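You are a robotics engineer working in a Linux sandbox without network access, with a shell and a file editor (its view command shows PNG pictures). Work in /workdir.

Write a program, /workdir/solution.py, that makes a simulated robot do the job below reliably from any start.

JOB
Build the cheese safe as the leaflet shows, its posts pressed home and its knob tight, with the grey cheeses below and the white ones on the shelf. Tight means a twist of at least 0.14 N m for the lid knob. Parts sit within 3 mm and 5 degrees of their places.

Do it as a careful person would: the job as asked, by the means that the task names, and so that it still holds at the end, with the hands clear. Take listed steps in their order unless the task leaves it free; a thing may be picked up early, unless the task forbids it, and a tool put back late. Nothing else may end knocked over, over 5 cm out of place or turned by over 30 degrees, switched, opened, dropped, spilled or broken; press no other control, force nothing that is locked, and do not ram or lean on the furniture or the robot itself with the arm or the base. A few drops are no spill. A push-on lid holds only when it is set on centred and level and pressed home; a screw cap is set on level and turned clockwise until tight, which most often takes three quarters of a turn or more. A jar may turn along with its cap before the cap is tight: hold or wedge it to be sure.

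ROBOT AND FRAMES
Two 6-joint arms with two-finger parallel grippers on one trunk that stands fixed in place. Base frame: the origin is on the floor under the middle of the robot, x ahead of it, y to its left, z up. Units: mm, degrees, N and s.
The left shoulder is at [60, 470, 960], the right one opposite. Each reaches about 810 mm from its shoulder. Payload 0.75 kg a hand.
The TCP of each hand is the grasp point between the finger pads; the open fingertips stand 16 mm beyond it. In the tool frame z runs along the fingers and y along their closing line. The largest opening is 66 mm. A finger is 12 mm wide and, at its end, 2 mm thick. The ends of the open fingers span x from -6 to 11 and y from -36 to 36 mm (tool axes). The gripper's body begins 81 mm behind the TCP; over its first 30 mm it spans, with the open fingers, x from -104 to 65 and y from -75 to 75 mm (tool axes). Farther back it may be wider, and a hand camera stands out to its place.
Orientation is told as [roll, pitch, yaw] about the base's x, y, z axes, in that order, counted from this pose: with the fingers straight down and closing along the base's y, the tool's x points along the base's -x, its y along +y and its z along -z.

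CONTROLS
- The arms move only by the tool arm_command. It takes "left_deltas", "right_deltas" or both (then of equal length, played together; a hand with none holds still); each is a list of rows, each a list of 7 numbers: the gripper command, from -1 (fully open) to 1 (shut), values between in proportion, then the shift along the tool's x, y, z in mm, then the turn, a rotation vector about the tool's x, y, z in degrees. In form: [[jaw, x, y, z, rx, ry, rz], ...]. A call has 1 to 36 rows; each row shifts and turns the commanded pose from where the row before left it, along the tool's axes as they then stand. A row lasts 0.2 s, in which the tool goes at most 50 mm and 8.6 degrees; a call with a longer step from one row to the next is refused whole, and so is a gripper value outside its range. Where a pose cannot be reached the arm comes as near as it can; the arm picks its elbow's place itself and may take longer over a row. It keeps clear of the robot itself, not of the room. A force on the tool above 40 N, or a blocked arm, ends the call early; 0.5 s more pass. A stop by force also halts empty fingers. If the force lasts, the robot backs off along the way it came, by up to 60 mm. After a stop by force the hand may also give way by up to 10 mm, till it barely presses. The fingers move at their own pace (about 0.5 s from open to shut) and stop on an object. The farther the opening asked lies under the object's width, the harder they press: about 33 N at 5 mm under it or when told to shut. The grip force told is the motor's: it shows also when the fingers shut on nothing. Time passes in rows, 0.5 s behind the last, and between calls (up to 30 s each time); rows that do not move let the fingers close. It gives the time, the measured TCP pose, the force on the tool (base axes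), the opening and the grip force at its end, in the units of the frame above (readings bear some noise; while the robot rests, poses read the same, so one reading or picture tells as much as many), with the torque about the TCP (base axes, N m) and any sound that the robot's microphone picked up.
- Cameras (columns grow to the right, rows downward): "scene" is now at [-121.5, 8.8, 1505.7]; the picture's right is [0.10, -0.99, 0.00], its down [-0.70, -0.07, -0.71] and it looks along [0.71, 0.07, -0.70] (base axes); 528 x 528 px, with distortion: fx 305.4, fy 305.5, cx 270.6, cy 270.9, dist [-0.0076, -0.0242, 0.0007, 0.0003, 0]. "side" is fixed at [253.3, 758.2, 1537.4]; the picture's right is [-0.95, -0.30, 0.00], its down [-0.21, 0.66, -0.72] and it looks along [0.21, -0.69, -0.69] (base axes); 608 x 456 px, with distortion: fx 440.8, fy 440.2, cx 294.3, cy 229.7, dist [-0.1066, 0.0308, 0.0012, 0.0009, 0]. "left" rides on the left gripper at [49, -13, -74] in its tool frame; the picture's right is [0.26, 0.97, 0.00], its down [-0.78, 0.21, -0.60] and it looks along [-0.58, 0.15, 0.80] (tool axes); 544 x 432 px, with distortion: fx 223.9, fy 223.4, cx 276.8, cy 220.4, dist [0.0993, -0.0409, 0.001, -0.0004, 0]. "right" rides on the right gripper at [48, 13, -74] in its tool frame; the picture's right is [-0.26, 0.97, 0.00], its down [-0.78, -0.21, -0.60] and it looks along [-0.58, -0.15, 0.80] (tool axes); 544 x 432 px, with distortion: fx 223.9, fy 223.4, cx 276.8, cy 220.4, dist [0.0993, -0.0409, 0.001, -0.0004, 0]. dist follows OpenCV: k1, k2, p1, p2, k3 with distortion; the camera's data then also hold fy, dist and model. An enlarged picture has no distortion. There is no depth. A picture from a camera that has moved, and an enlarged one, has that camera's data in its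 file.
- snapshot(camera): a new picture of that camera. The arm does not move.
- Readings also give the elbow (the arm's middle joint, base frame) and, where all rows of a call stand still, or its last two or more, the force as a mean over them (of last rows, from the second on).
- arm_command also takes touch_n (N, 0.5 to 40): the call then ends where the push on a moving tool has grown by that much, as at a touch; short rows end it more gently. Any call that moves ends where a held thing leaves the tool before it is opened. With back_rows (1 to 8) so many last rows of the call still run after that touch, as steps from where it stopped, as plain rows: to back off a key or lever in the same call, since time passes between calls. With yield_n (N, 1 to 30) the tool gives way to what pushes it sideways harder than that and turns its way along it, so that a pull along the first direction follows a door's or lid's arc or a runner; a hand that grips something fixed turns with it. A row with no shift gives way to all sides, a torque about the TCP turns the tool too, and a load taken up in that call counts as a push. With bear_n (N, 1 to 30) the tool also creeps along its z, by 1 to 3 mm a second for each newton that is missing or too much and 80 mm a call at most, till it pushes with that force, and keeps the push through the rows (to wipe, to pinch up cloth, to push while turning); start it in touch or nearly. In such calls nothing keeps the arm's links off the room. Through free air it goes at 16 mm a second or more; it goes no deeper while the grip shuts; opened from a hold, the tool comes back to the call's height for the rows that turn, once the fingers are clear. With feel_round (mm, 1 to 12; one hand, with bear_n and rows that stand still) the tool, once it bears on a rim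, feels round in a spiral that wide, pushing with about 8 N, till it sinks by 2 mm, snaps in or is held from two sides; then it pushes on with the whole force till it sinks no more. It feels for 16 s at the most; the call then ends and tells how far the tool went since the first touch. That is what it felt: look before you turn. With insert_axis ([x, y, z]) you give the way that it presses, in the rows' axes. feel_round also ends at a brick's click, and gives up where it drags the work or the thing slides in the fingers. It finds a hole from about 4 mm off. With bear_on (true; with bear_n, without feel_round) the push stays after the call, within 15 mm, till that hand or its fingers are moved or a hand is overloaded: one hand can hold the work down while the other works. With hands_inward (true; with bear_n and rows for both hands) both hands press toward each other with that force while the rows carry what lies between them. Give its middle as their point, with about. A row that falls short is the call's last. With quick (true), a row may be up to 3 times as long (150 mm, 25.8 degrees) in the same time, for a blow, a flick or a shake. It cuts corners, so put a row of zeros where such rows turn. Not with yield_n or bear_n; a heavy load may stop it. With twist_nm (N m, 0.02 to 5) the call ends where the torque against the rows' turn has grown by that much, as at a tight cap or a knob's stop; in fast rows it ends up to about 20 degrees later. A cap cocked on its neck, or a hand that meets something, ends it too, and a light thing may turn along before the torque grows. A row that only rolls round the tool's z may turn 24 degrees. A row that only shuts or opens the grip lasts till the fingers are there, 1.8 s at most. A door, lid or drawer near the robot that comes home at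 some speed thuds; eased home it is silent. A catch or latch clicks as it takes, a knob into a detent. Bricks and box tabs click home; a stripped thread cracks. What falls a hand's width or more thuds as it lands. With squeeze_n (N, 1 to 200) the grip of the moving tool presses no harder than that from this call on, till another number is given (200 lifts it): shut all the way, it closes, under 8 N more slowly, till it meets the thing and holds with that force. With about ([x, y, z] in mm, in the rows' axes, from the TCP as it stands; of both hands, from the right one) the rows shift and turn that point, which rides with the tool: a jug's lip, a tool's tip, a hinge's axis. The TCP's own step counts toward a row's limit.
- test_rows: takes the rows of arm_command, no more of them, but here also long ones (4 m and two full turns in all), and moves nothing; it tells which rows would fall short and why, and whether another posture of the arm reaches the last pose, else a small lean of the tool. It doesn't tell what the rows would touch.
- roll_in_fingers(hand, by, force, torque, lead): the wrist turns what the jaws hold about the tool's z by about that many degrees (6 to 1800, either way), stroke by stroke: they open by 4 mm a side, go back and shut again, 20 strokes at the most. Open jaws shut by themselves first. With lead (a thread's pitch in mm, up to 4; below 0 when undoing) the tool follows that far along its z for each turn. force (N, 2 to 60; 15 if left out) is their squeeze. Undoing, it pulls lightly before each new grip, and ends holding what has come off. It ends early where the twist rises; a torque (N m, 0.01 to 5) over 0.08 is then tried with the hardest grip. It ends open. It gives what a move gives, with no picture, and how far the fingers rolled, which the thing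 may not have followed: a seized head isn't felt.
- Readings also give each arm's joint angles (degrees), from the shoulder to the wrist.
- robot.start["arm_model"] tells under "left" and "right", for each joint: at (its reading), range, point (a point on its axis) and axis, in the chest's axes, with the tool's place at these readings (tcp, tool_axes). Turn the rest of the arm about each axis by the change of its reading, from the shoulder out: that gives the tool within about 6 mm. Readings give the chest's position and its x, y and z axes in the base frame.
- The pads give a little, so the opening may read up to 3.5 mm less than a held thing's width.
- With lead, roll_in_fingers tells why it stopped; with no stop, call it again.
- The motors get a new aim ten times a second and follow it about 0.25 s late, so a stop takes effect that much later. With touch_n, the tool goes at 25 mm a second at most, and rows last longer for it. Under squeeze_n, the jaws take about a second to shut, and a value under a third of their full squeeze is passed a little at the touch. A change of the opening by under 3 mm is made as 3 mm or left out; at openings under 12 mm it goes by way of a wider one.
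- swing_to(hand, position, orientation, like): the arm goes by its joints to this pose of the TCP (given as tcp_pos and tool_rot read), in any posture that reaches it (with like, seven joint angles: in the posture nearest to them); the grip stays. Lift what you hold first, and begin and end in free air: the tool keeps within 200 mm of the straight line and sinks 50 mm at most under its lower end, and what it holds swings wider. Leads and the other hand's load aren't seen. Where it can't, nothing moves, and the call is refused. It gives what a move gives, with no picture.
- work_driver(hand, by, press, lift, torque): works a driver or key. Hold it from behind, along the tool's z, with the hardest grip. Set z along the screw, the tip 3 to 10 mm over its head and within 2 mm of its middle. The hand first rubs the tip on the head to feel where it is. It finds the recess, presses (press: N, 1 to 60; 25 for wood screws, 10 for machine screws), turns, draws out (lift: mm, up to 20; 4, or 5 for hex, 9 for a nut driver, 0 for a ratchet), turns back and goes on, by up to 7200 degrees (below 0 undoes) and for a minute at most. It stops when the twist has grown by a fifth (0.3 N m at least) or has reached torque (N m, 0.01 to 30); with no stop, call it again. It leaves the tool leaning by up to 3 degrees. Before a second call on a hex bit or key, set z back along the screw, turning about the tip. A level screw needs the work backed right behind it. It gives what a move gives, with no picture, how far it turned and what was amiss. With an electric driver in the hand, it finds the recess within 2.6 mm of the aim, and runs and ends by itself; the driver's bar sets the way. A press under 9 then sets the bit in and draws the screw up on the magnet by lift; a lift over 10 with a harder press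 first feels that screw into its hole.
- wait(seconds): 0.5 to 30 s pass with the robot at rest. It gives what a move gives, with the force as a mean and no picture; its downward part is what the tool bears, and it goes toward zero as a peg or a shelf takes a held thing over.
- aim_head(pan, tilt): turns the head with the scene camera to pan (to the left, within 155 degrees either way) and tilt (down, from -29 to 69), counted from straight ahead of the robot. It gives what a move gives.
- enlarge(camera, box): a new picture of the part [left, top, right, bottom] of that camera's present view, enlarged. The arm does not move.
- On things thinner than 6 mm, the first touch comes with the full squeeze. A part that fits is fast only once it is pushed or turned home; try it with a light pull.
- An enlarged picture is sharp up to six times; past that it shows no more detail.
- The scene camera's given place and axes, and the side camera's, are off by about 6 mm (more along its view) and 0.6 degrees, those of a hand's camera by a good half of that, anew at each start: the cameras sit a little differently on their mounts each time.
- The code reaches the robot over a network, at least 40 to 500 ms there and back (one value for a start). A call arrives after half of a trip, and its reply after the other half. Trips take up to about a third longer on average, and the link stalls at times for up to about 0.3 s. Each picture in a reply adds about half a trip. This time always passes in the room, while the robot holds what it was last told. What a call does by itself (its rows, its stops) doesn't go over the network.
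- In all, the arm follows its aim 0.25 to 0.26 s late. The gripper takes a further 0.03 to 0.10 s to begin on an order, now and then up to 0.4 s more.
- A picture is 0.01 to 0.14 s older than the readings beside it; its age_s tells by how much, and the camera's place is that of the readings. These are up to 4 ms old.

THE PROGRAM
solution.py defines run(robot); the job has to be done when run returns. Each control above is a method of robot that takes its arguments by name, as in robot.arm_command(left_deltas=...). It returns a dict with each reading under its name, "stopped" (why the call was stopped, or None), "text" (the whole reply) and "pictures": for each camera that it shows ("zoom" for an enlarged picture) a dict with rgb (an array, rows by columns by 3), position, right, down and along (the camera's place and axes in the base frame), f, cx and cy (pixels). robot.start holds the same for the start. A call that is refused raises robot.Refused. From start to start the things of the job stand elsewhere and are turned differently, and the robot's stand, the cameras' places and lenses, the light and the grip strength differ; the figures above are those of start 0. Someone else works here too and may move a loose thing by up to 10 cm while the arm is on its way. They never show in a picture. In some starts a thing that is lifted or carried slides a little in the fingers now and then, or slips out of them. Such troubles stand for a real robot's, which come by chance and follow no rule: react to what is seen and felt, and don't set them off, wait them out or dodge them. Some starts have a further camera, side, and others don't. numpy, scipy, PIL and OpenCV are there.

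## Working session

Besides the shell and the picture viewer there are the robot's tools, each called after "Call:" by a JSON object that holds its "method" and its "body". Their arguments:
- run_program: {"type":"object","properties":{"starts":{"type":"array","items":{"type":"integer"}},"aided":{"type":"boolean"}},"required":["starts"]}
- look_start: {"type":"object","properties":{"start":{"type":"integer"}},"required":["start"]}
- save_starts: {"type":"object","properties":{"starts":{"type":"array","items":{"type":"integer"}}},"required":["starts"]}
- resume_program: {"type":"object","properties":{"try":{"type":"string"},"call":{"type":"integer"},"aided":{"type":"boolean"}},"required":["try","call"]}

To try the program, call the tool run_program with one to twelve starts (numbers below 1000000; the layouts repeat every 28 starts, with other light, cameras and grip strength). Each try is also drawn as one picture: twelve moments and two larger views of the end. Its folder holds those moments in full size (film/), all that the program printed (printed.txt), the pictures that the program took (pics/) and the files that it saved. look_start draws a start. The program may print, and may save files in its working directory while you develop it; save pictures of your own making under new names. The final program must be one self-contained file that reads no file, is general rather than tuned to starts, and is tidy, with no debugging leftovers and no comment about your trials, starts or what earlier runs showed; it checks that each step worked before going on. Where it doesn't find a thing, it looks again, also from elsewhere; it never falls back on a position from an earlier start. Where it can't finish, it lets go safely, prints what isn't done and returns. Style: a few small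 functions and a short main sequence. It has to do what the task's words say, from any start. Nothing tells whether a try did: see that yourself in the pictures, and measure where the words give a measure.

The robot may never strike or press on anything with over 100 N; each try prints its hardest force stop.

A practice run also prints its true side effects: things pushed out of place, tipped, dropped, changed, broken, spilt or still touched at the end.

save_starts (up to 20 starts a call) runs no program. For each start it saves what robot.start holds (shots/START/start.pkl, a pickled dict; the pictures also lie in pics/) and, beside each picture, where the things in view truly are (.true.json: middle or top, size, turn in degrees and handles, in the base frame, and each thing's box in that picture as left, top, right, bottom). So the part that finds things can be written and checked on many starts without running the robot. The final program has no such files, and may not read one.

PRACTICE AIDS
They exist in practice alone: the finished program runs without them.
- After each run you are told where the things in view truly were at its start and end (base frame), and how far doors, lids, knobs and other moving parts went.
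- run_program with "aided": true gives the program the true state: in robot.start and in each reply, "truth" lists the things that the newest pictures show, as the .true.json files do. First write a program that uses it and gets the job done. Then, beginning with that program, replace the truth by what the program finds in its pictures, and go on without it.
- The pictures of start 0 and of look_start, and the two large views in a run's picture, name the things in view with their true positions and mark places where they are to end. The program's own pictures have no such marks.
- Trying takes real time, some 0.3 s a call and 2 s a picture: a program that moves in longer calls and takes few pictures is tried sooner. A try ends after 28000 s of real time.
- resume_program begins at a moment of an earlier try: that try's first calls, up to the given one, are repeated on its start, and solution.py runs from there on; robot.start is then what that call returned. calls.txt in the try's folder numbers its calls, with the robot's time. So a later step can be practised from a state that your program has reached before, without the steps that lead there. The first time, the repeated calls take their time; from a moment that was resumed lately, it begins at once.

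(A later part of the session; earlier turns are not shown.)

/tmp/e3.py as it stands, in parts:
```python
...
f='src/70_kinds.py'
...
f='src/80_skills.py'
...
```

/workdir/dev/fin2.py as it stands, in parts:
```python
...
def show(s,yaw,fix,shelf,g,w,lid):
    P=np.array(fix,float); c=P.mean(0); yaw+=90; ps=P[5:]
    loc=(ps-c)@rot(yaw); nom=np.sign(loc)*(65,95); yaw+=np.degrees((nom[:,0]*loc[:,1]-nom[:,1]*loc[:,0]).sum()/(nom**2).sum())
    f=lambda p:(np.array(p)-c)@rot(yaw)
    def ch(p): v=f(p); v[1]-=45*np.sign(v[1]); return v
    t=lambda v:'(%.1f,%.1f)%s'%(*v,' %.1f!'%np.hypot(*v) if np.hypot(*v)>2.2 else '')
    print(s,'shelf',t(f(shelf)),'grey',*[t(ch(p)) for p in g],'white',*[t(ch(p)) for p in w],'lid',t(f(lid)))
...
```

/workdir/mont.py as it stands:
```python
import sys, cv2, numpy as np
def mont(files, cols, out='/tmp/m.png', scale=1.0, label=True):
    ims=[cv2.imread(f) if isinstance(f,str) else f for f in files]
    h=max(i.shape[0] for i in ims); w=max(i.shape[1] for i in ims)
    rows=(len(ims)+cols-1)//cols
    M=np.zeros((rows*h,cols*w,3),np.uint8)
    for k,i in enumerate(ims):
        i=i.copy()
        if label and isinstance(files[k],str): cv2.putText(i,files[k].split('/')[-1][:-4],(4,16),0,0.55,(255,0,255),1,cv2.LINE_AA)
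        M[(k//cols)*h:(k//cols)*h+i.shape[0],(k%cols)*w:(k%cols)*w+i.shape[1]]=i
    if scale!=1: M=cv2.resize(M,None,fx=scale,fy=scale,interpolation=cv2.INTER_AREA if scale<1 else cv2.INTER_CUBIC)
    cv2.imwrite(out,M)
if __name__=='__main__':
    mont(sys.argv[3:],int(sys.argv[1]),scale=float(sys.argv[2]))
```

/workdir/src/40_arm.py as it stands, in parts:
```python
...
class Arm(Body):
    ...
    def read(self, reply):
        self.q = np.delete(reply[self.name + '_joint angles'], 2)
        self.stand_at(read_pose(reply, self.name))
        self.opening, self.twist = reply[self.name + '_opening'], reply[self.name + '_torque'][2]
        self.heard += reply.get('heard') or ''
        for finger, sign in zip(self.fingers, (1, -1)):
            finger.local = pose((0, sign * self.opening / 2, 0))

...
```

Call:
{"method": "run_program", "body": {"starts": [226,229,232,235,238,241,244,247,248,251], "aided": false}}

```text
start 226: the program ran to its end; ended at 1901 s after 1409 calls; force stops 0; side effects: none; picture: runs/037_start226/film.png
truly, at the start (base frame, mm): cheese safe base middle [560.0, 30.0, 805.0], turned -90.0 degrees; end panel middle [596.0, 250.0, 848.0], turned -90.0 degrees; long panel middle [665.0, 280.0, 848.0], turned -90.0 degrees; end panel middle [596.0, -190.0, 848.0], turned -90.0 degrees; long panel middle [665.0, -220.0, 848.0], turned -90.0 degrees; slatted shelf middle [475.0, 395.0, 805.0], turned 0.0 degrees; grey goat cheese middle [499.0, 204.0, 800.0], turned -131.0 degrees; grey goat cheese middle [422.0, 285.0, 800.0], turned -90.0 degrees; white goat cheese middle [422.0, 200.0, 800.0], turned -90.0 degrees; white goat cheese middle [510.0, 285.0, 800.0], turned -90.0 degrees; cheese safe lid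 middle [468.0, -265.0, 797.0], turned -90.0 degrees; corner post middle [405.0, 120.0, 857.0], turned -180.0 degrees; corner post middle [405.0, 60.0, 857.0], turned -180.0 degrees; corner post middle [405.0, 0.0, 857.0], turned -180.0 degrees; corner post middle [405.0, -60.0, 857.0], turned -180.0 degrees; lid knob middle [600.0, -395.0, 802.0], turned 153.0 degrees
truly, at the end (base frame, mm): cheese safe base middle [529.0, 51.0, 805.0], turned -78.0 degrees; end panel middle [510.0, 140.0, 890.0], turned 12.0 degrees; long panel middle [593.0, 65.0, 890.0], turned -78.0 degrees; end panel middle [549.0, -37.0, 890.0], turned -168.0 degrees; long panel middle [465.0, 38.0, 890.0], turned -78.0 degrees; slatted shelf middle [528.0, 50.0, 915.0], turned -78.0 degrees; grey goat cheese middle [520.0, 96.0, 842.0], turned -40.0 degrees; grey goat cheese middle [538.0, 7.0, 842.0], turned -165.0 degrees; white goat cheese middle [517.0, 94.0, 915.0], turned -49.0 degrees; white goat cheese middle [537.0, 5.0, 915.0], turned -90.0 degrees; cheese safe lid middle [528.0, 53.0, 961.0], turned -79.0 degrees; corner post middle [573.0, 158.0, 883.0], turned -78.0 degrees; corner post middle [446.0, 131.0, 883.0], turned -78.0 degrees; corner post middle [485.0, -55.0, 883.0], turned 101.0 degrees; corner post middle [613.0, -28.0, 883.0], turned 102.0 degrees; lid knob middle [528.0, 53.0, 983.0], turned -131.0 degrees

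start 229: the program ran to its end; ended at 2237 s after 1832 calls; force stops 0; side effects: none; picture: runs/037_start229/film.png
truly, at the start (base frame, mm): cheese safe base middle [560.0, 30.0, 805.0], turned -90.0 degrees; end panel middle [596.0, 250.0, 848.0], turned -90.0 degrees; long panel middle [665.0, 280.0, 848.0], turned -90.0 degrees; end panel middle [596.0, -190.0, 848.0], turned -90.0 degrees; long panel middle [665.0, -220.0, 848.0], turned -90.0 degrees; slatted shelf middle [475.0, 395.0, 805.0], turned 0.0 degrees; grey goat cheese middle [472.0, 206.0, 800.0], turned 69.0 degrees; grey goat cheese middle [422.0, 285.0, 800.0], turned -90.0 degrees; white goat cheese middle [349.0, 258.0, 794.0], turned -11.0 degrees; white goat cheese middle [539.0, 291.0, 800.0], turned -170.0 degrees; cheese safe lid middle [468.0, -265.0, 797.0], turned -90.0 degrees; corner post middle [405.0, 120.0, 857.0], turned -180.0 degrees; corner post middle [405.0, 60.0, 857.0], turned -180.0 degrees; corner post middle [405.0, 0.0, 857.0], turned -180.0 degrees; corner post middle [405.0, -60.0, 857.0], turned -180.0 degrees; lid knob middle [615.0, -319.0, 802.0], turned 61.0 degrees
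truly, at the end (base frame, mm): cheese safe base middle [519.0, 37.0, 805.0], turned -77.0 degrees; end panel middle [499.0, 125.0, 890.0], turned 13.0 degrees; long panel middle [582.0, 51.0, 890.0], turned -77.0 degrees; end panel middle [540.0, -52.0, 890.0], turned -167.0 degrees; long panel middle [456.0, 22.0, 890.0], turned -77.0 degrees; slatted shelf middle [518.0, 36.0, 915.0], turned -77.0 degrees; grey goat cheese middle [510.0, 81.0, 842.0], turned 157.0 degrees; grey goat cheese middle [530.0, -7.0, 842.0], turned 174.0 degrees; white goat cheese middle [508.0, 80.0, 915.0], turned 108.0 degrees; white goat cheese middle [528.0, -8.0, 915.0], turned 90.0 degrees; cheese safe lid middle [517.0, 37.0, 961.0], turned -77.0 degrees; corner post middle [561.0, 144.0, 883.0], turned -77.0 degrees; corner post middle [434.0, 114.0, 883.0], turned -77.0 degrees; corner post middle [477.0, -71.0, 883.0], turned 104.0 degrees; corner post middle [604.0, -41.0, 883.0], turned 103.0 degrees; lid knob middle [517.0, 37.0, 983.0], turned 78.0 degrees

start 232: the program ran to its end; ended at 2133 s after 1488 calls; force stops 0; side effects: none; picture: runs/037_start232/film.png
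truly, at the start (base frame, mm): cheese safe base middle [560.0, 30.0, 805.0], turned -90.0 degrees; end panel middle [596.0, 250.0, 848.0], turned -90.0 degrees; long panel middle [665.0, 280.0, 848.0], turned -90.0 degrees; end panel middle [596.0, -190.0, 848.0], turned -90.0 degrees; long panel middle [665.0, -220.0, 848.0], turned -90.0 degrees; slatted shelf middle [475.0, 395.0, 805.0], turned 0.0 degrees; grey goat cheese middle [543.0, 193.0, 800.0], turned 93.0 degrees; grey goat cheese middle [382.0, 270.0, 800.0], turned 74.0 degrees; white goat cheese middle [422.0, 200.0, 800.0], turned -90.0 degrees; white goat cheese middle [535.0, 292.0, 800.0], turned -109.0 degrees; cheese safe lid middle [468.0, -265.0, 797.0], turned -90.0 degrees; corner post middle [405.0, 120.0, 857.0], turned -180.0 degrees; corner post middle [405.0, 60.0, 857.0], turned -180.0 degrees; corner post middle [405.0, 0.0, 857.0], turned -180.0 degrees; corner post middle [405.0, -60.0, 857.0], turned -180.0 degrees; lid knob middle [605.0, -345.0, 802.0], turned 180.0 degrees
truly, at the end (base frame, mm): cheese safe base middle [524.0, 25.0, 805.0], turned -76.0 degrees; end panel middle [503.0, 113.0, 890.0], turned 14.0 degrees; long panel middle [587.0, 40.0, 890.0], turned -76.0 degrees; end panel middle [544.0, -64.0, 890.0], turned -166.0 degrees; long panel middle [460.0, 9.0, 890.0], turned -76.0 degrees; slatted shelf middle [525.0, 23.0, 915.0], turned -76.0 degrees; grey goat cheese middle [513.0, 68.0, 842.0], turned 114.0 degrees; grey goat cheese middle [535.0, -20.0, 842.0], turned -32.0 degrees; white goat cheese middle [514.0, 67.0, 915.0], turned -87.0 degrees; white goat cheese middle [536.0, -20.0, 915.0], turned -95.0 degrees; cheese safe lid middle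 [522.0, 24.0, 961.0], turned -76.0 degrees; corner post middle [564.0, 132.0, 883.0], turned -76.0 degrees; corner post middle [438.0, 102.0, 883.0], turned -167.0 degrees; corner post middle [483.0, -83.0, 883.0], turned 104.0 degrees; corner post middle [609.0, -52.0, 883.0], turned 104.0 degrees; lid knob middle [522.0, 24.0, 983.0], turned -160.0 degrees

start 235: the program ran to its end; ended at 1993 s after 1550 calls; force stops 0; side effects: none; picture: runs/037_start235/film.png
truly, at the start (base frame, mm): cheese safe base middle [560.0, 30.0, 805.0], turned -90.0 degrees; end panel middle [596.0, 250.0, 848.0], turned -90.0 degrees; long panel middle [665.0, 280.0, 848.0], turned -90.0 degrees; end panel middle [596.0, -190.0, 848.0], turned -90.0 degrees; long panel middle [665.0, -220.0, 848.0], turned -90.0 degrees; slatted shelf middle [475.0, 395.0, 805.0], turned 0.0 degrees; grey goat cheese middle [483.0, 200.0, 800.0], turned -15.0 degrees; grey goat cheese middle [422.0, 285.0, 800.0], turned -90.0 degrees; white goat cheese middle [382.0, 197.0, 800.0], turned 31.0 degrees; white goat cheese middle [510.0, 285.0, 800.0], turned -90.0 degrees; cheese safe lid middle [440.0, -295.0, 797.0], turned -95.0 degrees; corner post middle [405.0, 120.0, 857.0], turned 180.0 degrees; corner post middle [405.0, 60.0, 857.0], turned 180.0 degrees; corner post middle [405.0, 0.0, 857.0], turned 180.0 degrees; corner post middle [405.0, -60.0, 857.0], turned 180.0 degrees; lid knob middle [605.0, -345.0, 802.0], turned 180.0 degrees
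truly, at the end (base frame, mm): cheese safe base middle [515.0, 44.0, 805.0], turned -81.0 degrees; end panel middle [501.0, 134.0, 890.0], turned 9.0 degrees; long panel middle [580.0, 54.0, 890.0], turned -81.0 degrees; end panel middle [529.0, -46.0, 890.0], turned -171.0 degrees; long panel middle [451.0, 34.0, 890.0], turned -81.0 degrees; slatted shelf middle [516.0, 44.0, 915.0], turned -81.0 degrees; grey goat cheese middle [508.0, 88.0, 842.0], turned 65.0 degrees; grey goat cheese middle [522.0, 0.0, 842.0], turned 149.0 degrees; white goat cheese middle [524.0, 0.0, 915.0], turned -41.0 degrees; white goat cheese middle [509.0, 89.0, 915.0], turned -171.0 degrees; cheese safe lid middle [513.0, 45.0, 961.0], turned -81.0 degrees; corner post middle [564.0, 148.0, 883.0], turned -81.0 degrees; corner post middle [435.0, 127.0, 883.0], turned -171.0 degrees; corner post middle [466.0, -60.0, 883.0], turned 99.0 degrees; corner post middle [594.0, -39.0, 883.0], turned 99.0 degrees; lid knob middle [513.0, 45.0, 983.0], turned -169.0 degrees

start 238: the program ran to its end; ended at 2167 s after 1356 calls; force stops 0; side effects: none; picture: runs/037_start238/film.png
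truly, at the start (base frame, mm): cheese safe base middle [560.0, 80.0, 805.0], turned -90.0 degrees; end panel middle [596.0, 300.0, 848.0], turned -90.0 degrees; long panel middle [665.0, 330.0, 848.0], turned -90.0 degrees; end panel middle [596.0, -140.0, 848.0], turned -90.0 degrees; long panel middle [665.0, -170.0, 848.0], turned -90.0 degrees; slatted shelf middle [475.0, 445.0, 805.0], turned 0.0 degrees; grey goat cheese middle [510.0, 250.0, 800.0], turned -90.0 degrees; grey goat cheese middle [382.0, 322.0, 800.0], turned 175.0 degrees; white goat cheese middle [381.0, 246.0, 800.0], turned -6.0 degrees; white goat cheese middle [466.0, 329.0, 800.0], turned 8.0 degrees; cheese safe lid middle [468.0, -215.0, 797.0], turned -90.0 degrees; corner post middle [405.0, 170.0, 857.0], turned -180.0 degrees; corner post middle [405.0, 110.0, 857.0], turned -180.0 degrees; corner post middle [405.0, 50.0, 857.0], turned -180.0 degrees; corner post middle [405.0, -10.0, 857.0], turned -180.0 degrees; lid knob middle [595.0, -278.0, 802.0], turned -112.0 degrees
truly, at the end (base frame, mm): cheese safe base middle [520.0, 67.0, 805.0], turned -82.0 degrees; end panel middle [508.0, 156.0, 890.0], turned 8.0 degrees; long panel middle [585.0, 76.0, 890.0], turned -82.0 degrees; end panel middle [533.0, -23.0, 890.0], turned -172.0 degrees; long panel middle [456.0, 57.0, 890.0], turned -82.0 degrees; slatted shelf middle [521.0, 65.0, 915.0], turned 99.0 degrees; grey goat cheese middle [514.0, 112.0, 842.0], turned -90.0 degrees; grey goat cheese middle [527.0, 21.0, 842.0], turned 15.0 degrees; white goat cheese middle [528.0, 21.0, 915.0], turned -87.0 degrees; white goat cheese middle [514.0, 110.0, 915.0], turned -124.0 degrees; cheese safe lid middle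 [521.0, 67.0, 961.0], turned -83.0 degrees; corner post middle [571.0, 170.0, 883.0], turned -81.0 degrees; corner post middle [442.0, 151.0, 883.0], turned -171.0 degrees; corner post middle [470.0, -37.0, 883.0], turned -171.0 degrees; corner post middle [598.0, -18.0, 883.0], turned 97.0 degrees; lid knob middle [521.0, 67.0, 983.0], turned -38.0 degrees

start 241: the program ran to its end; ended at 2805 s after 2085 calls; force stops 0; side effects: none; picture: runs/037_start241/film.png
truly, at the start (base frame, mm): cheese safe base middle [560.0, 30.0, 805.0], turned -90.0 degrees; end panel middle [596.0, 250.0, 848.0], turned -90.0 degrees; long panel middle [665.0, 280.0, 848.0], turned -90.0 degrees; end panel middle [596.0, -190.0, 848.0], turned -90.0 degrees; long panel middle [665.0, -220.0, 848.0], turned -90.0 degrees; slatted shelf middle [475.0, 395.0, 805.0], turned 0.0 degrees; grey goat cheese middle [510.0, 200.0, 800.0], turned -90.0 degrees; grey goat cheese middle [406.0, 276.0, 800.0], turned -82.0 degrees; white goat cheese middle [422.0, 200.0, 800.0], turned -90.0 degrees; white goat cheese middle [510.0, 285.0, 800.0], turned -90.0 degrees; cheese safe lid middle [468.0, -265.0, 797.0], turned -90.0 degrees; corner post middle [405.0, 120.0, 857.0], turned 180.0 degrees; corner post middle [405.0, 60.0, 857.0], turned 180.0 degrees; corner post middle [405.0, 0.0, 857.0], turned 180.0 degrees; corner post middle [405.0, -60.0, 857.0], turned 180.0 degrees; lid knob middle [606.0, -391.0, 802.0], turned 40.0 degrees
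truly, at the end (base frame, mm): cheese safe base middle [519.0, 30.0, 805.0], turned -81.0 degrees; end panel middle [505.0, 120.0, 890.0], turned 9.0 degrees; long panel middle [583.0, 41.0, 890.0], turned -81.0 degrees; end panel middle [533.0, -59.0, 890.0], turned -171.0 degrees; long panel middle [455.0, 20.0, 890.0], turned -81.0 degrees; slatted shelf middle [519.0, 30.0, 915.0], turned -81.0 degrees; grey goat cheese middle [512.0, 74.0, 842.0], turned 10.0 degrees; grey goat cheese middle [528.0, -15.0, 842.0], turned -71.0 degrees; white goat cheese middle [512.0, 75.0, 915.0], turned -40.0 degrees; white goat cheese middle [526.0, -14.0, 915.0], turned -93.0 degrees; cheese safe lid middle [518.0, 31.0, 961.0], turned -82.0 degrees; corner post middle [568.0, 134.0, 883.0], turned -81.0 degrees; corner post middle [440.0, 114.0, 883.0], turned -172.0 degrees; corner post middle [470.0, -74.0, 883.0], turned 99.0 degrees; corner post middle [598.0, -53.0, 883.0], turned 99.0 degrees; lid knob middle [518.0, 31.0, 983.0], turned 106.0 degrees

start 244: the program ran to its end; ended at 2205 s after 1504 calls; force stops 0; side effects: none; picture: runs/037_start244/film.png
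truly, at the start (base frame, mm): cheese safe base middle [560.0, 30.0, 805.0], turned -90.0 degrees; end panel middle [596.0, 250.0, 848.0], turned -90.0 degrees; long panel middle [665.0, 280.0, 848.0], turned -90.0 degrees; end panel middle [596.0, -190.0, 848.0], turned -90.0 degrees; long panel middle [665.0, -220.0, 848.0], turned -90.0 degrees; slatted shelf middle [475.0, 395.0, 805.0], turned 0.0 degrees; grey goat cheese middle [510.0, 200.0, 800.0], turned -90.0 degrees; grey goat cheese middle [352.0, 299.0, 794.0], turned 97.0 degrees; white goat cheese middle [438.0, 199.0, 800.0], turned -105.0 degrees; white goat cheese middle [502.0, 272.0, 800.0], turned 12.0 degrees; cheese safe lid middle [445.0, -359.0, 797.0], turned -97.0 degrees; corner post middle [405.0, 120.0, 857.0], turned 180.0 degrees; corner post middle [405.0, 60.0, 857.0], turned 180.0 degrees; corner post middle [405.0, 0.0, 857.0], turned 180.0 degrees; corner post middle [405.0, -60.0, 857.0], turned 180.0 degrees; lid knob middle [593.0, -318.0, 802.0], turned -114.0 degrees
truly, at the end (base frame, mm): cheese safe base middle [526.0, 35.0, 805.0], turned -77.0 degrees; end panel middle [507.0, 123.0, 890.0], turned 13.0 degrees; long panel middle [590.0, 48.0, 890.0], turned -77.0 degrees; end panel middle [547.0, -54.0, 890.0], turned -167.0 degrees; long panel middle [463.0, 20.0, 890.0], turned -77.0 degrees; slatted shelf middle [526.0, 34.0, 915.0], turned -77.0 degrees; grey goat cheese middle [517.0, 79.0, 842.0], turned 8.0 degrees; grey goat cheese middle [536.0, -10.0, 842.0], turned -27.0 degrees; white goat cheese middle [516.0, 79.0, 915.0], turned -93.0 degrees; white goat cheese middle [535.0, -10.0, 915.0], turned 13.0 degrees; cheese safe lid middle [526.0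, 33.0, 961.0], turned -79.0 degrees; corner post middle [569.0, 142.0, 883.0], turned -77.0 degrees; corner post middle [442.0, 113.0, 883.0], turned -77.0 degrees; corner post middle [484.0, -72.0, 883.0], turned 103.0 degrees; corner post middle [611.0, -44.0, 883.0], turned 103.0 degrees; lid knob middle [526.0, 33.0, 983.0], turned -43.0 degrees

start 247: the program ran to its end; ended at 2336 s after 1753 calls; force stops 0; side effects: none; picture: runs/037_start247/film.png
truly, at the start (base frame, mm): cheese safe base middle [560.0, 30.0, 805.0], turned -90.0 degrees; end panel middle [596.0, 250.0, 848.0], turned -90.0 degrees; long panel middle [665.0, 280.0, 848.0], turned -90.0 degrees; end panel middle [596.0, -190.0, 848.0], turned -90.0 degrees; long panel middle [665.0, -220.0, 848.0], turned -90.0 degrees; slatted shelf middle [475.0, 395.0, 805.0], turned 0.0 degrees; grey goat cheese middle [510.0, 200.0, 800.0], turned -90.0 degrees; grey goat cheese middle [422.0, 285.0, 800.0], turned -90.0 degrees; white goat cheese middle [422.0, 200.0, 800.0], turned -90.0 degrees; white goat cheese middle [495.0, 277.0, 800.0], turned 33.0 degrees; cheese safe lid middle [468.0, -265.0, 797.0], turned -90.0 degrees; corner post middle [405.0, 120.0, 857.0], turned -180.0 degrees; corner post middle [405.0, 60.0, 857.0], turned -180.0 degrees; corner post middle [405.0, 0.0, 857.0], turned -180.0 degrees; corner post middle [405.0, -60.0, 857.0], turned -180.0 degrees; lid knob middle [615.0, -385.0, 802.0], turned 68.0 degrees
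truly, at the end (base frame, mm): cheese safe base middle [524.0, 33.0, 805.0], turned -75.0 degrees; end panel middle [501.0, 121.0, 890.0], turned 15.0 degrees; long panel middle [587.0, 50.0, 890.0], turned -75.0 degrees; end panel middle [548.0, -54.0, 890.0], turned -165.0 degrees; long panel middle [462.0, 16.0, 890.0], turned -75.0 degrees; slatted shelf middle [524.0, 34.0, 915.0], turned -75.0 degrees; grey goat cheese middle [514.0, 77.0, 842.0], turned 13.0 degrees; grey goat cheese middle [536.0, -10.0, 842.0], turned -165.0 degrees; white goat cheese middle [534.0, -10.0, 915.0], turned -167.0 degrees; white goat cheese middle [513.0, 79.0, 915.0], turned 30.0 degrees; cheese safe lid middle [526.0, 33.0, 961.0], turned -75.0 degrees; corner post middle [563.0, 142.0, 883.0], turned -75.0 degrees; corner post middle [437.0, 109.0, 883.0], turned -75.0 degrees; corner post middle [485.0, -75.0, 883.0], turned 106.0 degrees; corner post middle [611.0, -42.0, 883.0], turned 105.0 degrees; lid knob middle [526.0, 33.0, 983.0], turned 168.0 degrees

start 248: the program ran to its end; ended at 2527 s after 2045 calls; force stops 0; side effects: none; picture: runs/037_start248/film.png
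truly, at the start (base frame, mm): cheese safe base middle [560.0, 30.0, 805.0], turned -90.0 degrees; end panel middle [596.0, 250.0, 848.0], turned -90.0 degrees; long panel middle [665.0, 280.0, 848.0], turned -90.0 degrees; end panel middle [596.0, -190.0, 848.0], turned -90.0 degrees; long panel middle [665.0, -220.0, 848.0], turned -90.0 degrees; slatted shelf middle [475.0, 395.0, 805.0], turned 0.0 degrees; grey goat cheese middle [545.0, 189.0, 800.0], turned 101.0 degrees; grey goat cheese middle [422.0, 285.0, 800.0], turned -90.0 degrees; white goat cheese middle [422.0, 200.0, 800.0], turned -90.0 degrees; white goat cheese middle [493.0, 297.0, 800.0], turned -58.0 degrees; cheese safe lid middle [468.0, -265.0, 797.0], turned -90.0 degrees; corner post middle [405.0, 120.0, 857.0], turned 180.0 degrees; corner post middle [405.0, 60.0, 857.0], turned 180.0 degrees; corner post middle [405.0, 0.0, 857.0], turned 180.0 degrees; corner post middle [405.0, -60.0, 857.0], turned 180.0 degrees; lid knob middle [605.0, -345.0, 802.0], turned 180.0 degrees
truly, at the end (base frame, mm): cheese safe base middle [522.0, 24.0, 805.0], turned -74.0 degrees; end panel middle [497.0, 111.0, 890.0], turned 16.0 degrees; long panel middle [585.0, 43.0, 890.0], turned -74.0 degrees; end panel middle [548.0, -63.0, 890.0], turned -164.0 degrees; long panel middle [460.0, 7.0, 890.0], turned -74.0 degrees; slatted shelf middle [522.0, 22.0, 915.0], turned -74.0 degrees; grey goat cheese middle [510.0, 69.0, 842.0], turned 156.0 degrees; grey goat cheese middle [536.0, -20.0, 842.0], turned -105.0 degrees; white goat cheese middle [511.0, 65.0, 915.0], turned -53.0 degrees; white goat cheese middle [534.0, -21.0, 915.0], turned -52.0 degrees; cheese safe lid middle [523.0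, 24.0, 961.0], turned -73.0 degrees; corner post middle [558.0, 133.0, 883.0], turned -74.0 degrees; corner post middle [433.0, 97.0, 883.0], turned -164.0 degrees; corner post middle [486.0, -85.0, 883.0], turned 106.0 degrees; corner post middle [611.0, -49.0, 883.0], turned 105.0 degrees; lid knob middle [523.0, 24.0, 983.0], turned -92.0 degrees

start 251: the program ran to its end; ended at 1762 s after 1195 calls; force stops 0; side effects: none; picture: runs/037_start251/film.png
truly, at the start (base frame, mm): cheese safe base middle [560.0, 30.0, 805.0], turned -90.0 degrees; end panel middle [596.0, 250.0, 848.0], turned -90.0 degrees; long panel middle [665.0, 280.0, 848.0], turned -90.0 degrees; end panel middle [596.0, -190.0, 848.0], turned -90.0 degrees; long panel middle [665.0, -220.0, 848.0], turned -90.0 degrees; slatted shelf middle [475.0, 395.0, 805.0], turned 0.0 degrees; grey goat cheese middle [548.0, 199.0, 800.0], turned -89.0 degrees; grey goat cheese middle [402.0, 281.0, 800.0], turned 46.0 degrees; white goat cheese middle [422.0, 200.0, 800.0], turned -90.0 degrees; white goat cheese middle [510.0, 285.0, 800.0], turned -90.0 degrees; cheese safe lid middle [468.0, -265.0, 797.0], turned -90.0 degrees; corner post middle [405.0, 120.0, 857.0], turned -180.0 degrees; corner post middle [405.0, 60.0, 857.0], turned -180.0 degrees; corner post middle [405.0, 0.0, 857.0], turned -180.0 degrees; corner post middle [405.0, -60.0, 857.0], turned -180.0 degrees; lid knob middle [613.0, -286.0, 802.0], turned -94.0 degrees
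truly, at the end (base frame, mm): cheese safe base middle [522.0, 14.0, 805.0], turned -76.0 degrees; end panel middle [501.0, 102.0, 890.0], turned 14.0 degrees; long panel middle [665.0, 280.0, 848.0], turned -90.0 degrees; end panel middle [544.0, -74.0, 890.0], turned -166.0 degrees; long panel middle [665.0, -220.0, 848.0], turned -90.0 degrees; slatted shelf middle [516.0, 22.0, 896.0], turned -78.0 degrees; grey goat cheese middle [512.0, 61.0, 842.0], turned -58.0 degrees; grey goat cheese middle [534.0, -30.0, 842.0], turned -51.0 degrees; white goat cheese middle [422.0, 200.0, 800.0], turned -90.0 degrees; white goat cheese middle [510.0, 285.0, 800.0], turned -90.0 degrees; cheese safe lid middle [468.0, -265.0, 797.0], turned -90.0 degrees; corner post middle [563.0, 122.0, 883.0], turned -75.0 degrees; corner post middle [436.0, 90.0, 883.0], turned -168.0 degrees; corner post middle [482.0, -94.0, 883.0], turned 104.0 degrees; corner post middle [609.0, -63.0, 883.0], turned 104.0 degrees; lid knob middle [613.0, -286.0, 802.0], turned -94.0 degrees
Not done: shelf and all that follows (the shelf has slid too far in the fingers).
```

```bash
cd /workdir && cat > dev/fin4.py <<'E'
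exec(open('/workdir/dev/fin2.py').read().split("if __name__")[0])
show(226,-78,[(529,51),(510,140),(593,65),(549,-37),(465,38),(573,158),(446,131),(485,-55),(613,-28)],(528,50),[(520,96),(538,7)],[(517,94),(537,5)],(528,53))
show(229,-77,[(519,37),(499,125),(582,51),(540,-52),(456,22),(561,144),(434,114),(477,-71),(604,-41)],(518,36),[(510,81),(530,-7)],[(508,80),(528,-8)],(517,37))
show(232,-76,[(524,25),(503,113),(587,40),(544,-64),(460,9),(564,132),(438,102),(483,-83),(609,-52)],(525,23),[(513,68),(535,-20)],[(514,67),(536,-20)],(522,24))
show(235,-81,[(515,44),(501,134),(580,54),(529,-46),(451,34),(564,148),(435,127),(466,-60),(594,-39)],(516,44),[(508,88),(522,0)],[(524,0),(509,89)],(513,45))
show(238,-82,[(520,67),(508,156),(585,76),(533,-23),(456,57),(571,170),(442,151),(470,-37),(598,-18)],(521,65),[(514,112),(527,21)],[(528,21),(514,110)],(521,67))
show(241,-81,[(519,30),(505,120),(583,41),(533,-59),(455,20),(568,134),(440,114),(470,-74),(598,-53)],(519,30),[(512,74),(528,-15)],[(512,75),(526,-14)],(518,31))
show(244,-77,[(526,35),(507,123),(590,48),(547,-54),(463,20),(569,142),(442,113),(484,-72),(611,-44)],(526,34),[(517,79),(536,-10)],[(516,79),(535,-10)],(526,33))
show(247,-75,[(524,33),(501,121),(587,50),(548,-54),(462,16),(563,142),(437,109),(485,-75),(611,-42)],(524,34),[(514,77),(536,-10)],[(534,-10),(513,79)],(526,33))
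show(248,-74,[(522,24),(497,111),(585,43),(548,-63),(460,7),(558,133),(433,97),(486,-85),(611,-49)],(522,22),[(510,69),(536,-20)],[(511,65),(534,-21)],(523,24))
E
python3 dev/fin4.py; ls runs/037_start251 runs/037_start251/pics | head -12; awk '$2>800' runs/037_start251/calls.txt | awk '{printf "%s:%d:%s ", $1,$2,substr($4,1,1)}' | fold -w 240 | head -40
```

```text
226 shelf (-1.5,-1.2) grey (0.2,0.5) (-0.6,-0.3) white (-3.1,-0.8) 3.2! (-2.0,-2.0) 2.9! lid (-0.9,1.8)
229 shelf (-1.2,-0.3) grey (1.2,0.4) (0.7,0.1) white (-0.9,-0.2) (-1.5,-0.4) lid (-2.0,0.9)
232 shelf (1.0,-2.0) 2.2! grey (-0.0,-0.4) (0.6,-1.1) white (0.7,-1.6) (1.5,-1.3) lid (-1.7,-0.3)
235 shelf (1.0,-0.2) grey (0.2,-0.4) (-0.2,0.4) white (1.8,0.1) (1.3,0.4) lid (-1.8,1.3) 2.2!
238 shelf (0.4,-1.6) grey (0.3,0.9) (-0.0,-1.0) white (1.0,-1.2) (0.0,-1.1) lid (0.7,0.3)
241 shelf (-0.1,-0.3) grey (-0.0,-0.8) (1.7,-1.2) white (0.1,0.2) (-0.1,0.1) lid (-0.9,0.8)
244 shelf (-0.7,-0.4) grey (0.5,0.5) (-0.6,-0.5) white (-0.5,0.7) (-1.6,-0.3) lid (-0.9,-1.4)
247 shelf (-0.0,0.7) grey (1.1,-0.2) (0.4,0.1) white (-1.5,0.6) (0.7,2.0) lid (1.6,-0.8)
248 shelf (-0.8,-2.1) 2.2! grey (0.7,1.4) (0.9,-1.3) white (0.6,-2.7) 2.8! (-1.3,-1.7) lid (0.7,-0.4)
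runs/037_start251:
calls.txt
film
film.png
pics
printed.txt
solution.py

runs/037_start251/pics:
000_left.json
000_left.png
000_right.json
546:801:s 547:802:s 548:803:s 549:804:s 550:804:e 551:804:e 552:804:e 553:807:a 554:808:a 555:808:e 556:809:e 557:809:e 558:814:s 559:822:a 560:826:a 561:827:s 562:835:a 563:839:a 564:839:e 565:841:a 566:841:e 567:843:a 568:844:s 569:844:e 
570:847:a 571:849:a 572:849:e 573:850:e 574:851:a 575:852:s 576:860:a 577:863:a 578:864:s 579:872:a 580:873:a 581:874:e 582:874:e 583:874:e 584:876:a 585:877:s 586:877:e 587:877:e 588:878:e 589:879:s 590:880:s 591:881:s 592:882:s 593:882:e 
594:882:e 595:883:e 596:884:s 597:885:s 598:886:e 599:886:e 600:886:e 601:888:s 602:889:s 603:890:s 604:891:s 605:892:s 606:892:e 607:892:e 608:892:e 609:894:s 610:895:s 611:896:s 612:897:s 613:897:e 614:897:e 615:898:e 616:899:s 617:900:s 
618:900:e 619:901:e 620:901:e 621:903:s 622:904:s 623:904:e 624:904:e 625:904:e 626:906:a 627:909:a 628:909:e 629:909:e 630:910:e 631:912:s 632:920:a 633:924:a 634:925:s 635:932:a 636:932:e 637:935:a 638:935:e 639:938:a 640:939:s 641:939:e 
642:942:a 643:943:a 644:943:e 645:944:e 646:945:a 647:946:s 648:953:a 649:954:s 650:961:a 651:963:a 652:963:e 653:964:e 654:964:e 655:966:s 656:967:s 657:968:s 658:969:s 659:970:s 660:970:s 661:971:s 662:972:s 663:973:e 664:973:e 665:973:e 
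666:975:s 667:976:s 668:977:s 669:978:s 670:979:s 671:980:s 672:980:s 673:981:s 674:982:e 675:982:e 676:982:e 677:984:s 678:985:s 679:986:s 680:987:s 681:987:e 682:987:e 683:988:e 684:990:a 685:991:s 686:992:s 687:992:e 688:992:e 689:993:e 
690:995:s 691:995:s 692:996:s 693:997:s 694:998:s 695:999:s 696:1000:s 697:1000:e 698:1001:e 699:1001:e 700:1003:a 701:1005:a 702:1005:e 703:1006:e 704:1006:e 705:1009:s 706:1017:a 707:1022:a 708:1023:s 709:1028:a 710:1028:e 711:1030:a 712:
1030:e 713:1033:a 714:1033:s 715:1034:s 716:1035:s 717:1036:s 718:1036:e 719:1039:a 720:1041:a 721:1042:a 722:1042:e 723:1043:e 724:1044:a 725:1045:s 726:1054:a 727:1058:a 728:1059:s 729:1067:a 730:1071:a 731:1071:e 732:1071:e 733:1072:e 73
4:1074:s 735:1075:s 736:1076:s 737:1077:s 738:1077:e 739:1077:e 740:1077:e 741:1080:s 742:1080:s 743:1081:s 744:1082:s 745:1082:e 746:1083:e 747:1083:e 748:1085:s 749:1086:s 750:1087:s 751:1088:s 752:1088:e 753:1088:e 754:1089:e 755:1091:s 
756:1091:s 757:1092:s 758:1093:s 759:1093:e 760:1094:e 761:1094:e 762:1096:a 763:1097:s 764:1098:e 765:1098:e 766:1098:e 767:1103:a 768:1103:e 769:1103:e 770:1104:e 771:1106:a 772:1107:a 773:1108:s 774:1109:s 775:1109:e 776:1109:e 777:1109:
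e 778:1112:a 779:1113:a 780:1114:s 781:1115:s 782:1116:e 783:1116:e 784:1116:e 785:1118:a 786:1121:a 787:1121:s 788:1122:e 789:1122:e 790:1122:e 791:1124:a 792:1127:a 793:1128:s 794:1128:e 795:1128:e 796:1128:e 797:1131:a 798:1133:a 799:113
3:e 800:1134:e 801:1134:e 802:1136:s 803:1144:a 804:1146:a 805:1147:s 806:1151:a 807:1151:e 808:1153:a 809:1153:e 810:1156:a 811:1156:s 812:1157:s 813:1158:e 814:1161:a 815:1162:a 816:1163:a 817:1164:e 818:1164:e 819:1165:a 820:1166:s 821:1
175:a 822:1179:a 823:1180:s 824:1188:a 825:1193:a 826:1194:e 827:1194:e 828:1194:e 829:1196:s 830:1197:s 831:1198:s 832:1199:s 833:1200:s 834:1201:s 835:1201:e 836:1201:e 837:1202:e 838:1203:s 839:1204:s 840:1205:s 841:1206:s 842:1207:s 843
:1208:s 844:1209:s 845:1209:e 846:1209:e 847:1210:e 848:1212:s 849:1213:s 850:1214:s 851:1214:s 852:1215:e 853:1215:e 854:1215:e 855:1217:s 856:1218:s 857:1218:e 858:1219:e 859:1219:e 860:1221:s 861:1222:s 862:1223:s 863:1224:s 864:1224:s 8
65:1225:s 866:1226:s 867:1226:e 868:1227:e 869:1227:e 870:1229:s 871:1230:s 872:1230:e 873:1230:e 874:1231:e 875:1233:a 876:1234:s 877:1235:s 878:1235:e 879:1235:e 880:1236:e 881:1240:a 882:1240:e 883:1241:e 884:1241:e 885:1243:a 886:1244:s
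 887:1245:s 888:1245:e 889:1245:e 890:1246:e 891:1248:a 892:1250:a 893:1251:s 894:1251:e 895:1251:e 896:1251:e 897:1254:a 898:1256:a 899:1257:s 900:1257:e 901:1258:e 902:1258:e 903:1260:a 904:1262:a 905:1263:s 906:1264:s 907:1264:e 908:1265
:e 909:1265:e 910:1267:a 911:1269:a 912:1270:e 913:1270:e 914:1270:e 915:1272:s 916:1280:a 917:1287:a 918:1287:s 919:1295:a 920:1295:e 921:1297:a 922:1298:e 923:1300:a 924:1301:s 925:1301:e 926:1303:a 927:1304:a 928:1304:e 929:1305:e 930:13
06:a 931:1307:s 932:1315:a 933:1316:a 934:1317:s 935:1325:a 936:1327:a 937:1327:e 938:1328:e 939:1328:e 940:1331:s 941:1332:s 942:1333:s 943:1334:s 944:1334:e 945:1334:e 946:1334:e 947:1337:s 948:1338:s 949:1338:e 950:1338:e 951:1339:e 952:
1341:s 953:1342:s 954:1343:s 955:1344:s 956:1345:s 957:1346:s 958:1347:s 959:1347:e 960:1347:e 961:1348:e 962:1351:a 963:1352:s 964:1352:e 965:1352:e 966:1352:e 967:1355:a 968:1356:s 969:1357:s 970:1357:e 971:1358:e 972:1358:e 973:1362:a 97
4:1363:s 975:1364:s 976:1364:e 977:1364:e 978:1365:e 979:1367:a 980:1368:s 981:1369:s 982:1369:e 983:1370:e 984:1370:e 985:1373:s 986:1374:s 987:1375:s 988:1376:s 989:1376:s 990:1377:s 991:1378:s 992:1379:e 993:1379:e 994:1379:e 995:1382:s 
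996:1383:s 997:1384:s 998:1384:s 999:1385:s 1000:1386:s 1001:1387:s 1002:1388:s 1003:1388:e 1004:1389:e 1005:1389:e 1006:1392:s 1007:1393:s 1008:1394:s 1009:1394:s 1010:1395:e 1011:1395:e 1012:1395:e 1013:1398:s 1014:1399:s 1015:1399:e 1016
:1399:e 1017:1400:e 1018:1402:s 1019:1403:s 1020:1404:s 1021:1405:s 1022:1406:s 1023:1407:s 1024:1408:s 1025:1409:s 1026:1409:e 1027:1409:e 1028:1410:e 1029:1413:a 1030:1415:a 1031:1415:e 1032:1416:e 1033:1416:e 1034:1418:s 1035:1426:a 1036
:1428:a 1037:1429:s 1038:1437:a 1039:1439:a 1040:1439:e 1041:1442:a 1042:1442:e 1043:1444:a 1044:1445:s 1045:1445:e 1046:1447:a 1047:1449:a 1048:1450:e 1049:1450:e 1050:1452:a 1051:1453:s 1052:1454:a 1053:1455:s 1054:1463:a 1055:1464:a 1056
:1465:e 1057:1465:e 1058:1465:e 1059:1468:a 1060:1469:s 1061:1470:s 1062:1471:s 1063:1472:s 1064:1472:e 1065:1472:e 1066:1473:e 1067:1475:s 1068:1476:s 1069:1476:e 1070:1477:e 1071:1477:e 1072:1479:s 1073:1480:e 1074:1480:e 1075:1480:e 1076
:1483:s 1077:1483:e 1078:1483:e 1079:1484:e 1080:1486:s 1081:1487:s 1082:1488:s 1083:1489:s 1084:1490:s 1085:1491:s 1086:1492:s 1087:1493:s 1088:1493:e 1089:1493:e 1090:1494:e 1091:1496:s 1092:1497:s 1093:1498:s 1094:1499:s 1095:1499:e 1096
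:1499:e 1097:1500:e 1098:1503:a 1099:1504:s 1100:1505:s 1101:1505:e 1102:1505:e 1103:1505:e 1104:1511:a 1105:1511:e 1106:1511:e 1107:1511:e 1108:1515:a 1109:1516:s 1110:1516:e 1111:1516:e 1112:1516:e 1113:1519:a 1114:1520:a 1115:1522:a 1116
:1523:s 1117:1530:a 1118:1532:a 1119:1533:a 1120:1534:a 1121:1535:a 1122:1536:a 1123:1537:a 1124:1539:a 1125:1539:a 1126:1541:a 1127:1542:a 1128:1543:s 1129:1544:a 1130:1546:a 1131:1548:a 1132:1548:s 1133:1556:a 1134:1560:a 1135:1560:e 1136
:1560:e 1137:1561:e 1138:1583:s 1139:1591:a 1140:1596:a 1141:1596:e 1142:1612:s 1143:1616:a 1144:1616:e 1145:1635:s 1146:1638:a 1147:1638:e 1148:1656:s 1149:1663:a 1150:1666:a 1151:1667:s 1152:1675:a 1153:1683:a 1154:1684:a 1155:1684:e 1156
:1686:a 1157:1687:e 1158:1689:a 1159:1690:s 1160:1690:e 1161:1692:a 1162:1695:a 1163:1695:e 1164:1695:e 1165:1698:a 1166:1699:a 1167:1700:s 1168:1705:a 1169:1705:s 1170:1714:a 1171:1715:a 1172:1715:e 1173:1715:e 1174:1716:e 1175:1719:a 1176
:1719:s 1177:1727:a 1178:1729:a 1179:1730:a 1180:1731:a 1181:1732:a 1182:1733:a 1183:1734:a 1184:1735:a 1185:1736:a 1186:1737:a 1187:1739:a 1188:1740:s 1189:1741:s 1190:1742:a 1191:1744:a 1192:1746:a 1193:1747:s 1194:1754:a 1195:1761:a 
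```

View /workdir/runs/037_start251/film.png

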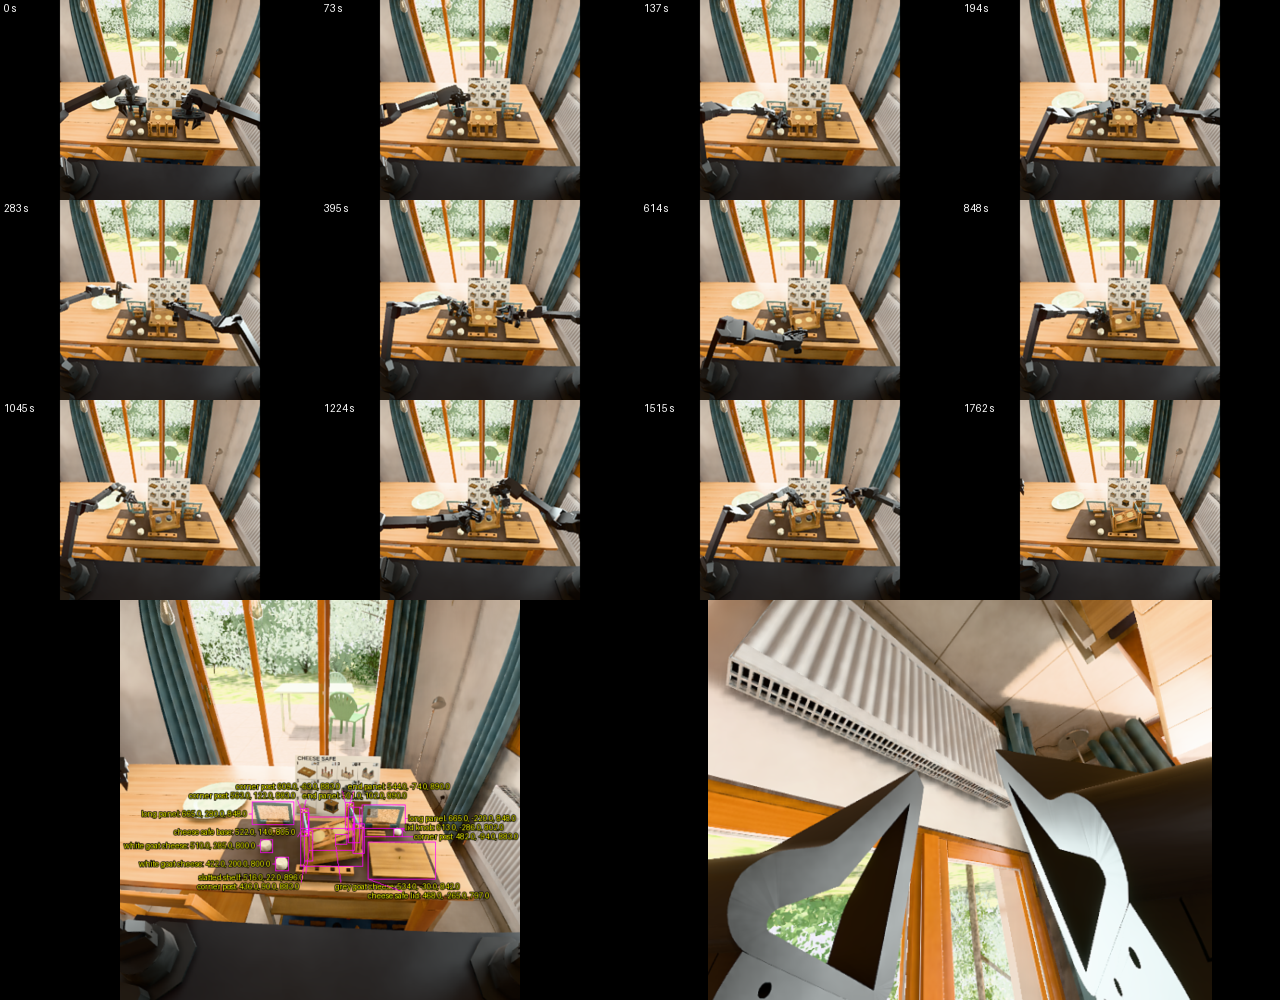

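```bash
cd /workdir && cat > dev/pm.py <<'E'
# pm.py run first_call last_call [cols scale]: montage of the pictures taken between these calls
import sys,glob,json; sys.path.insert(0,'/workdir')
from mont import mont
import cv2,numpy as np
def pics(run):
    calls=[l.split() for l in open(f'/workdir/runs/{run}/calls.txt')]
    en=[int(c[0]) for c in calls if len(c)>3 and c[3]=='enlarge']
    fs=sorted(glob.glob(f'/workdir/runs/{run}/pics/*_zoom.png'),key=lambda f:int(f.split('/')[-1].split('_')[0]))
    assert len(en)==len(fs),(len(en),len(fs))
    return dict(zip(en,fs))
if __name__=='__main__':
    P=pics(sys.argv[1]); want=[int(x) for x in sys.argv[2].split(',')]; ims=[]
    for n in want:
        im=cv2.imread(P[n]); cv2.putText(im,str(n),(4,24),0,.9,(255,0,255),2); ims.append(im)
    mont(ims,int(sys.argv[3]),scale=float(sys.argv[4]))
E
python3 dev/pm.py 037_start251 922,928,929,938,939,946,960,961,965,966,971,972,977,978,983,984,1027,1028,1031,1032,1033,1048,1049,1056 6 0.5
```

```text
(no output)
```

View /tmp/m.png

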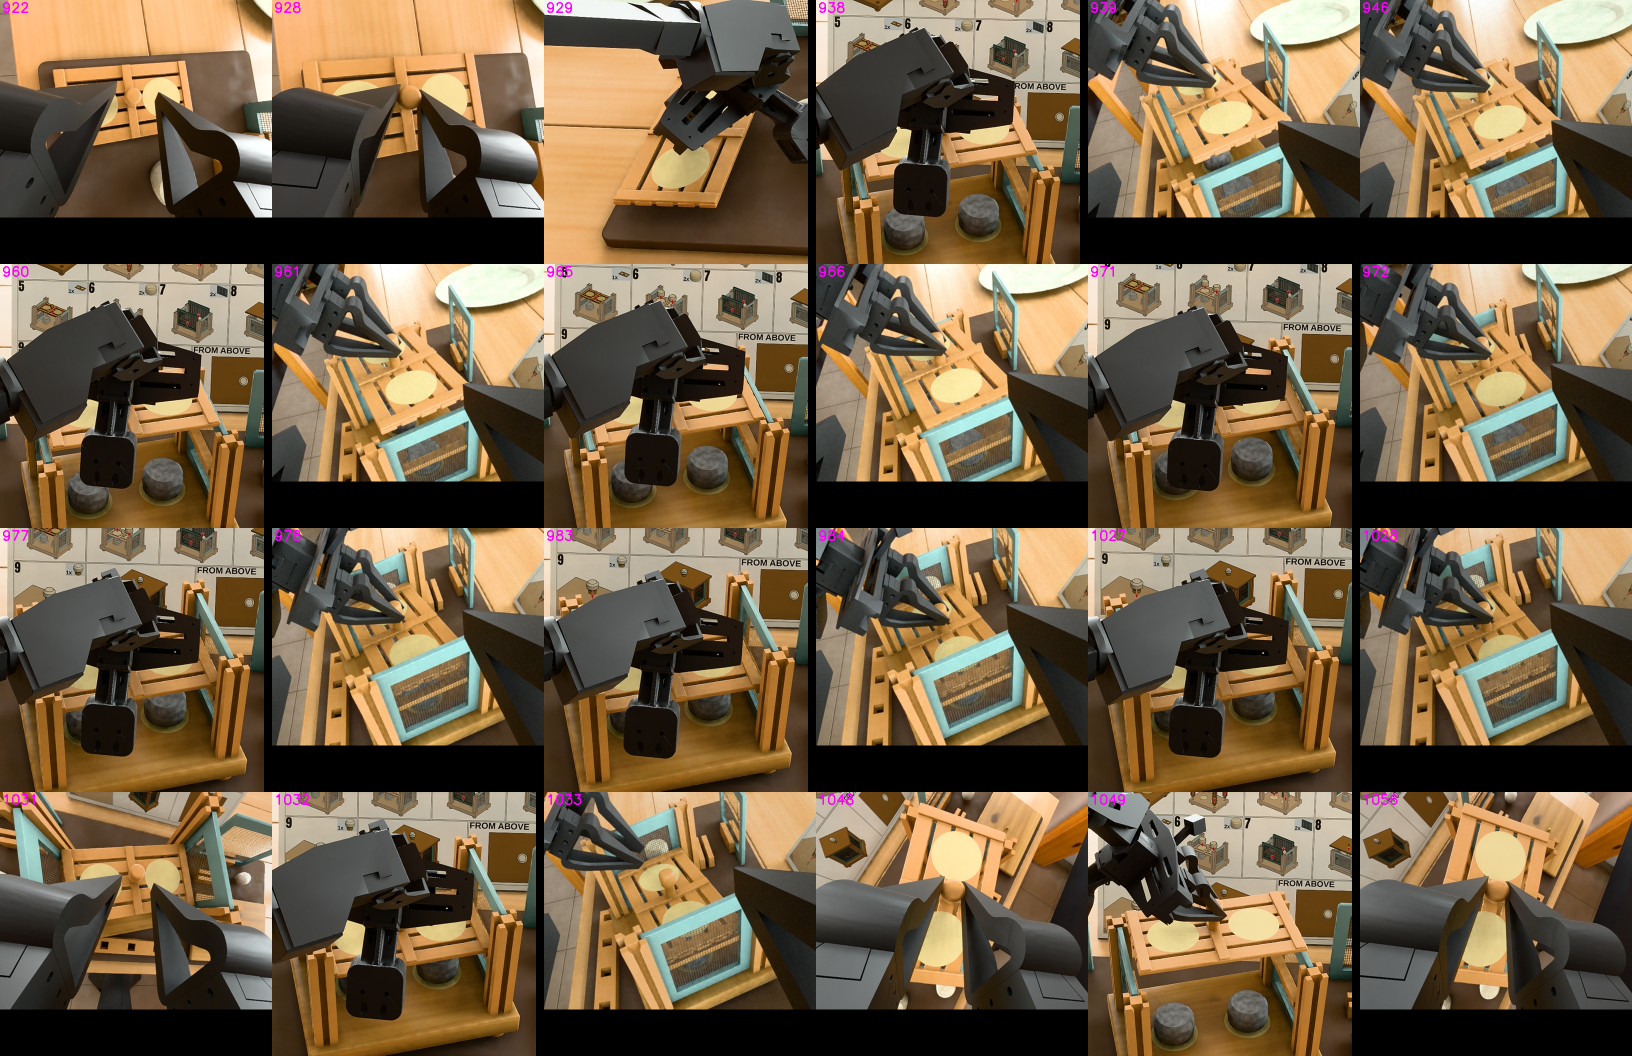

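```bash
cd /workdir && python3 dev/pm.py 037_start251 1057,1058,1065,1066,1070,1071,1074,1075,1078,1079,1089,1090,1096,1097,1102,1103,1105,1106,1107,1110,1111,1112,1135,1136,1155,1160,1163,1164,1172,1173 6 0.5
```

```text
(no output)
```

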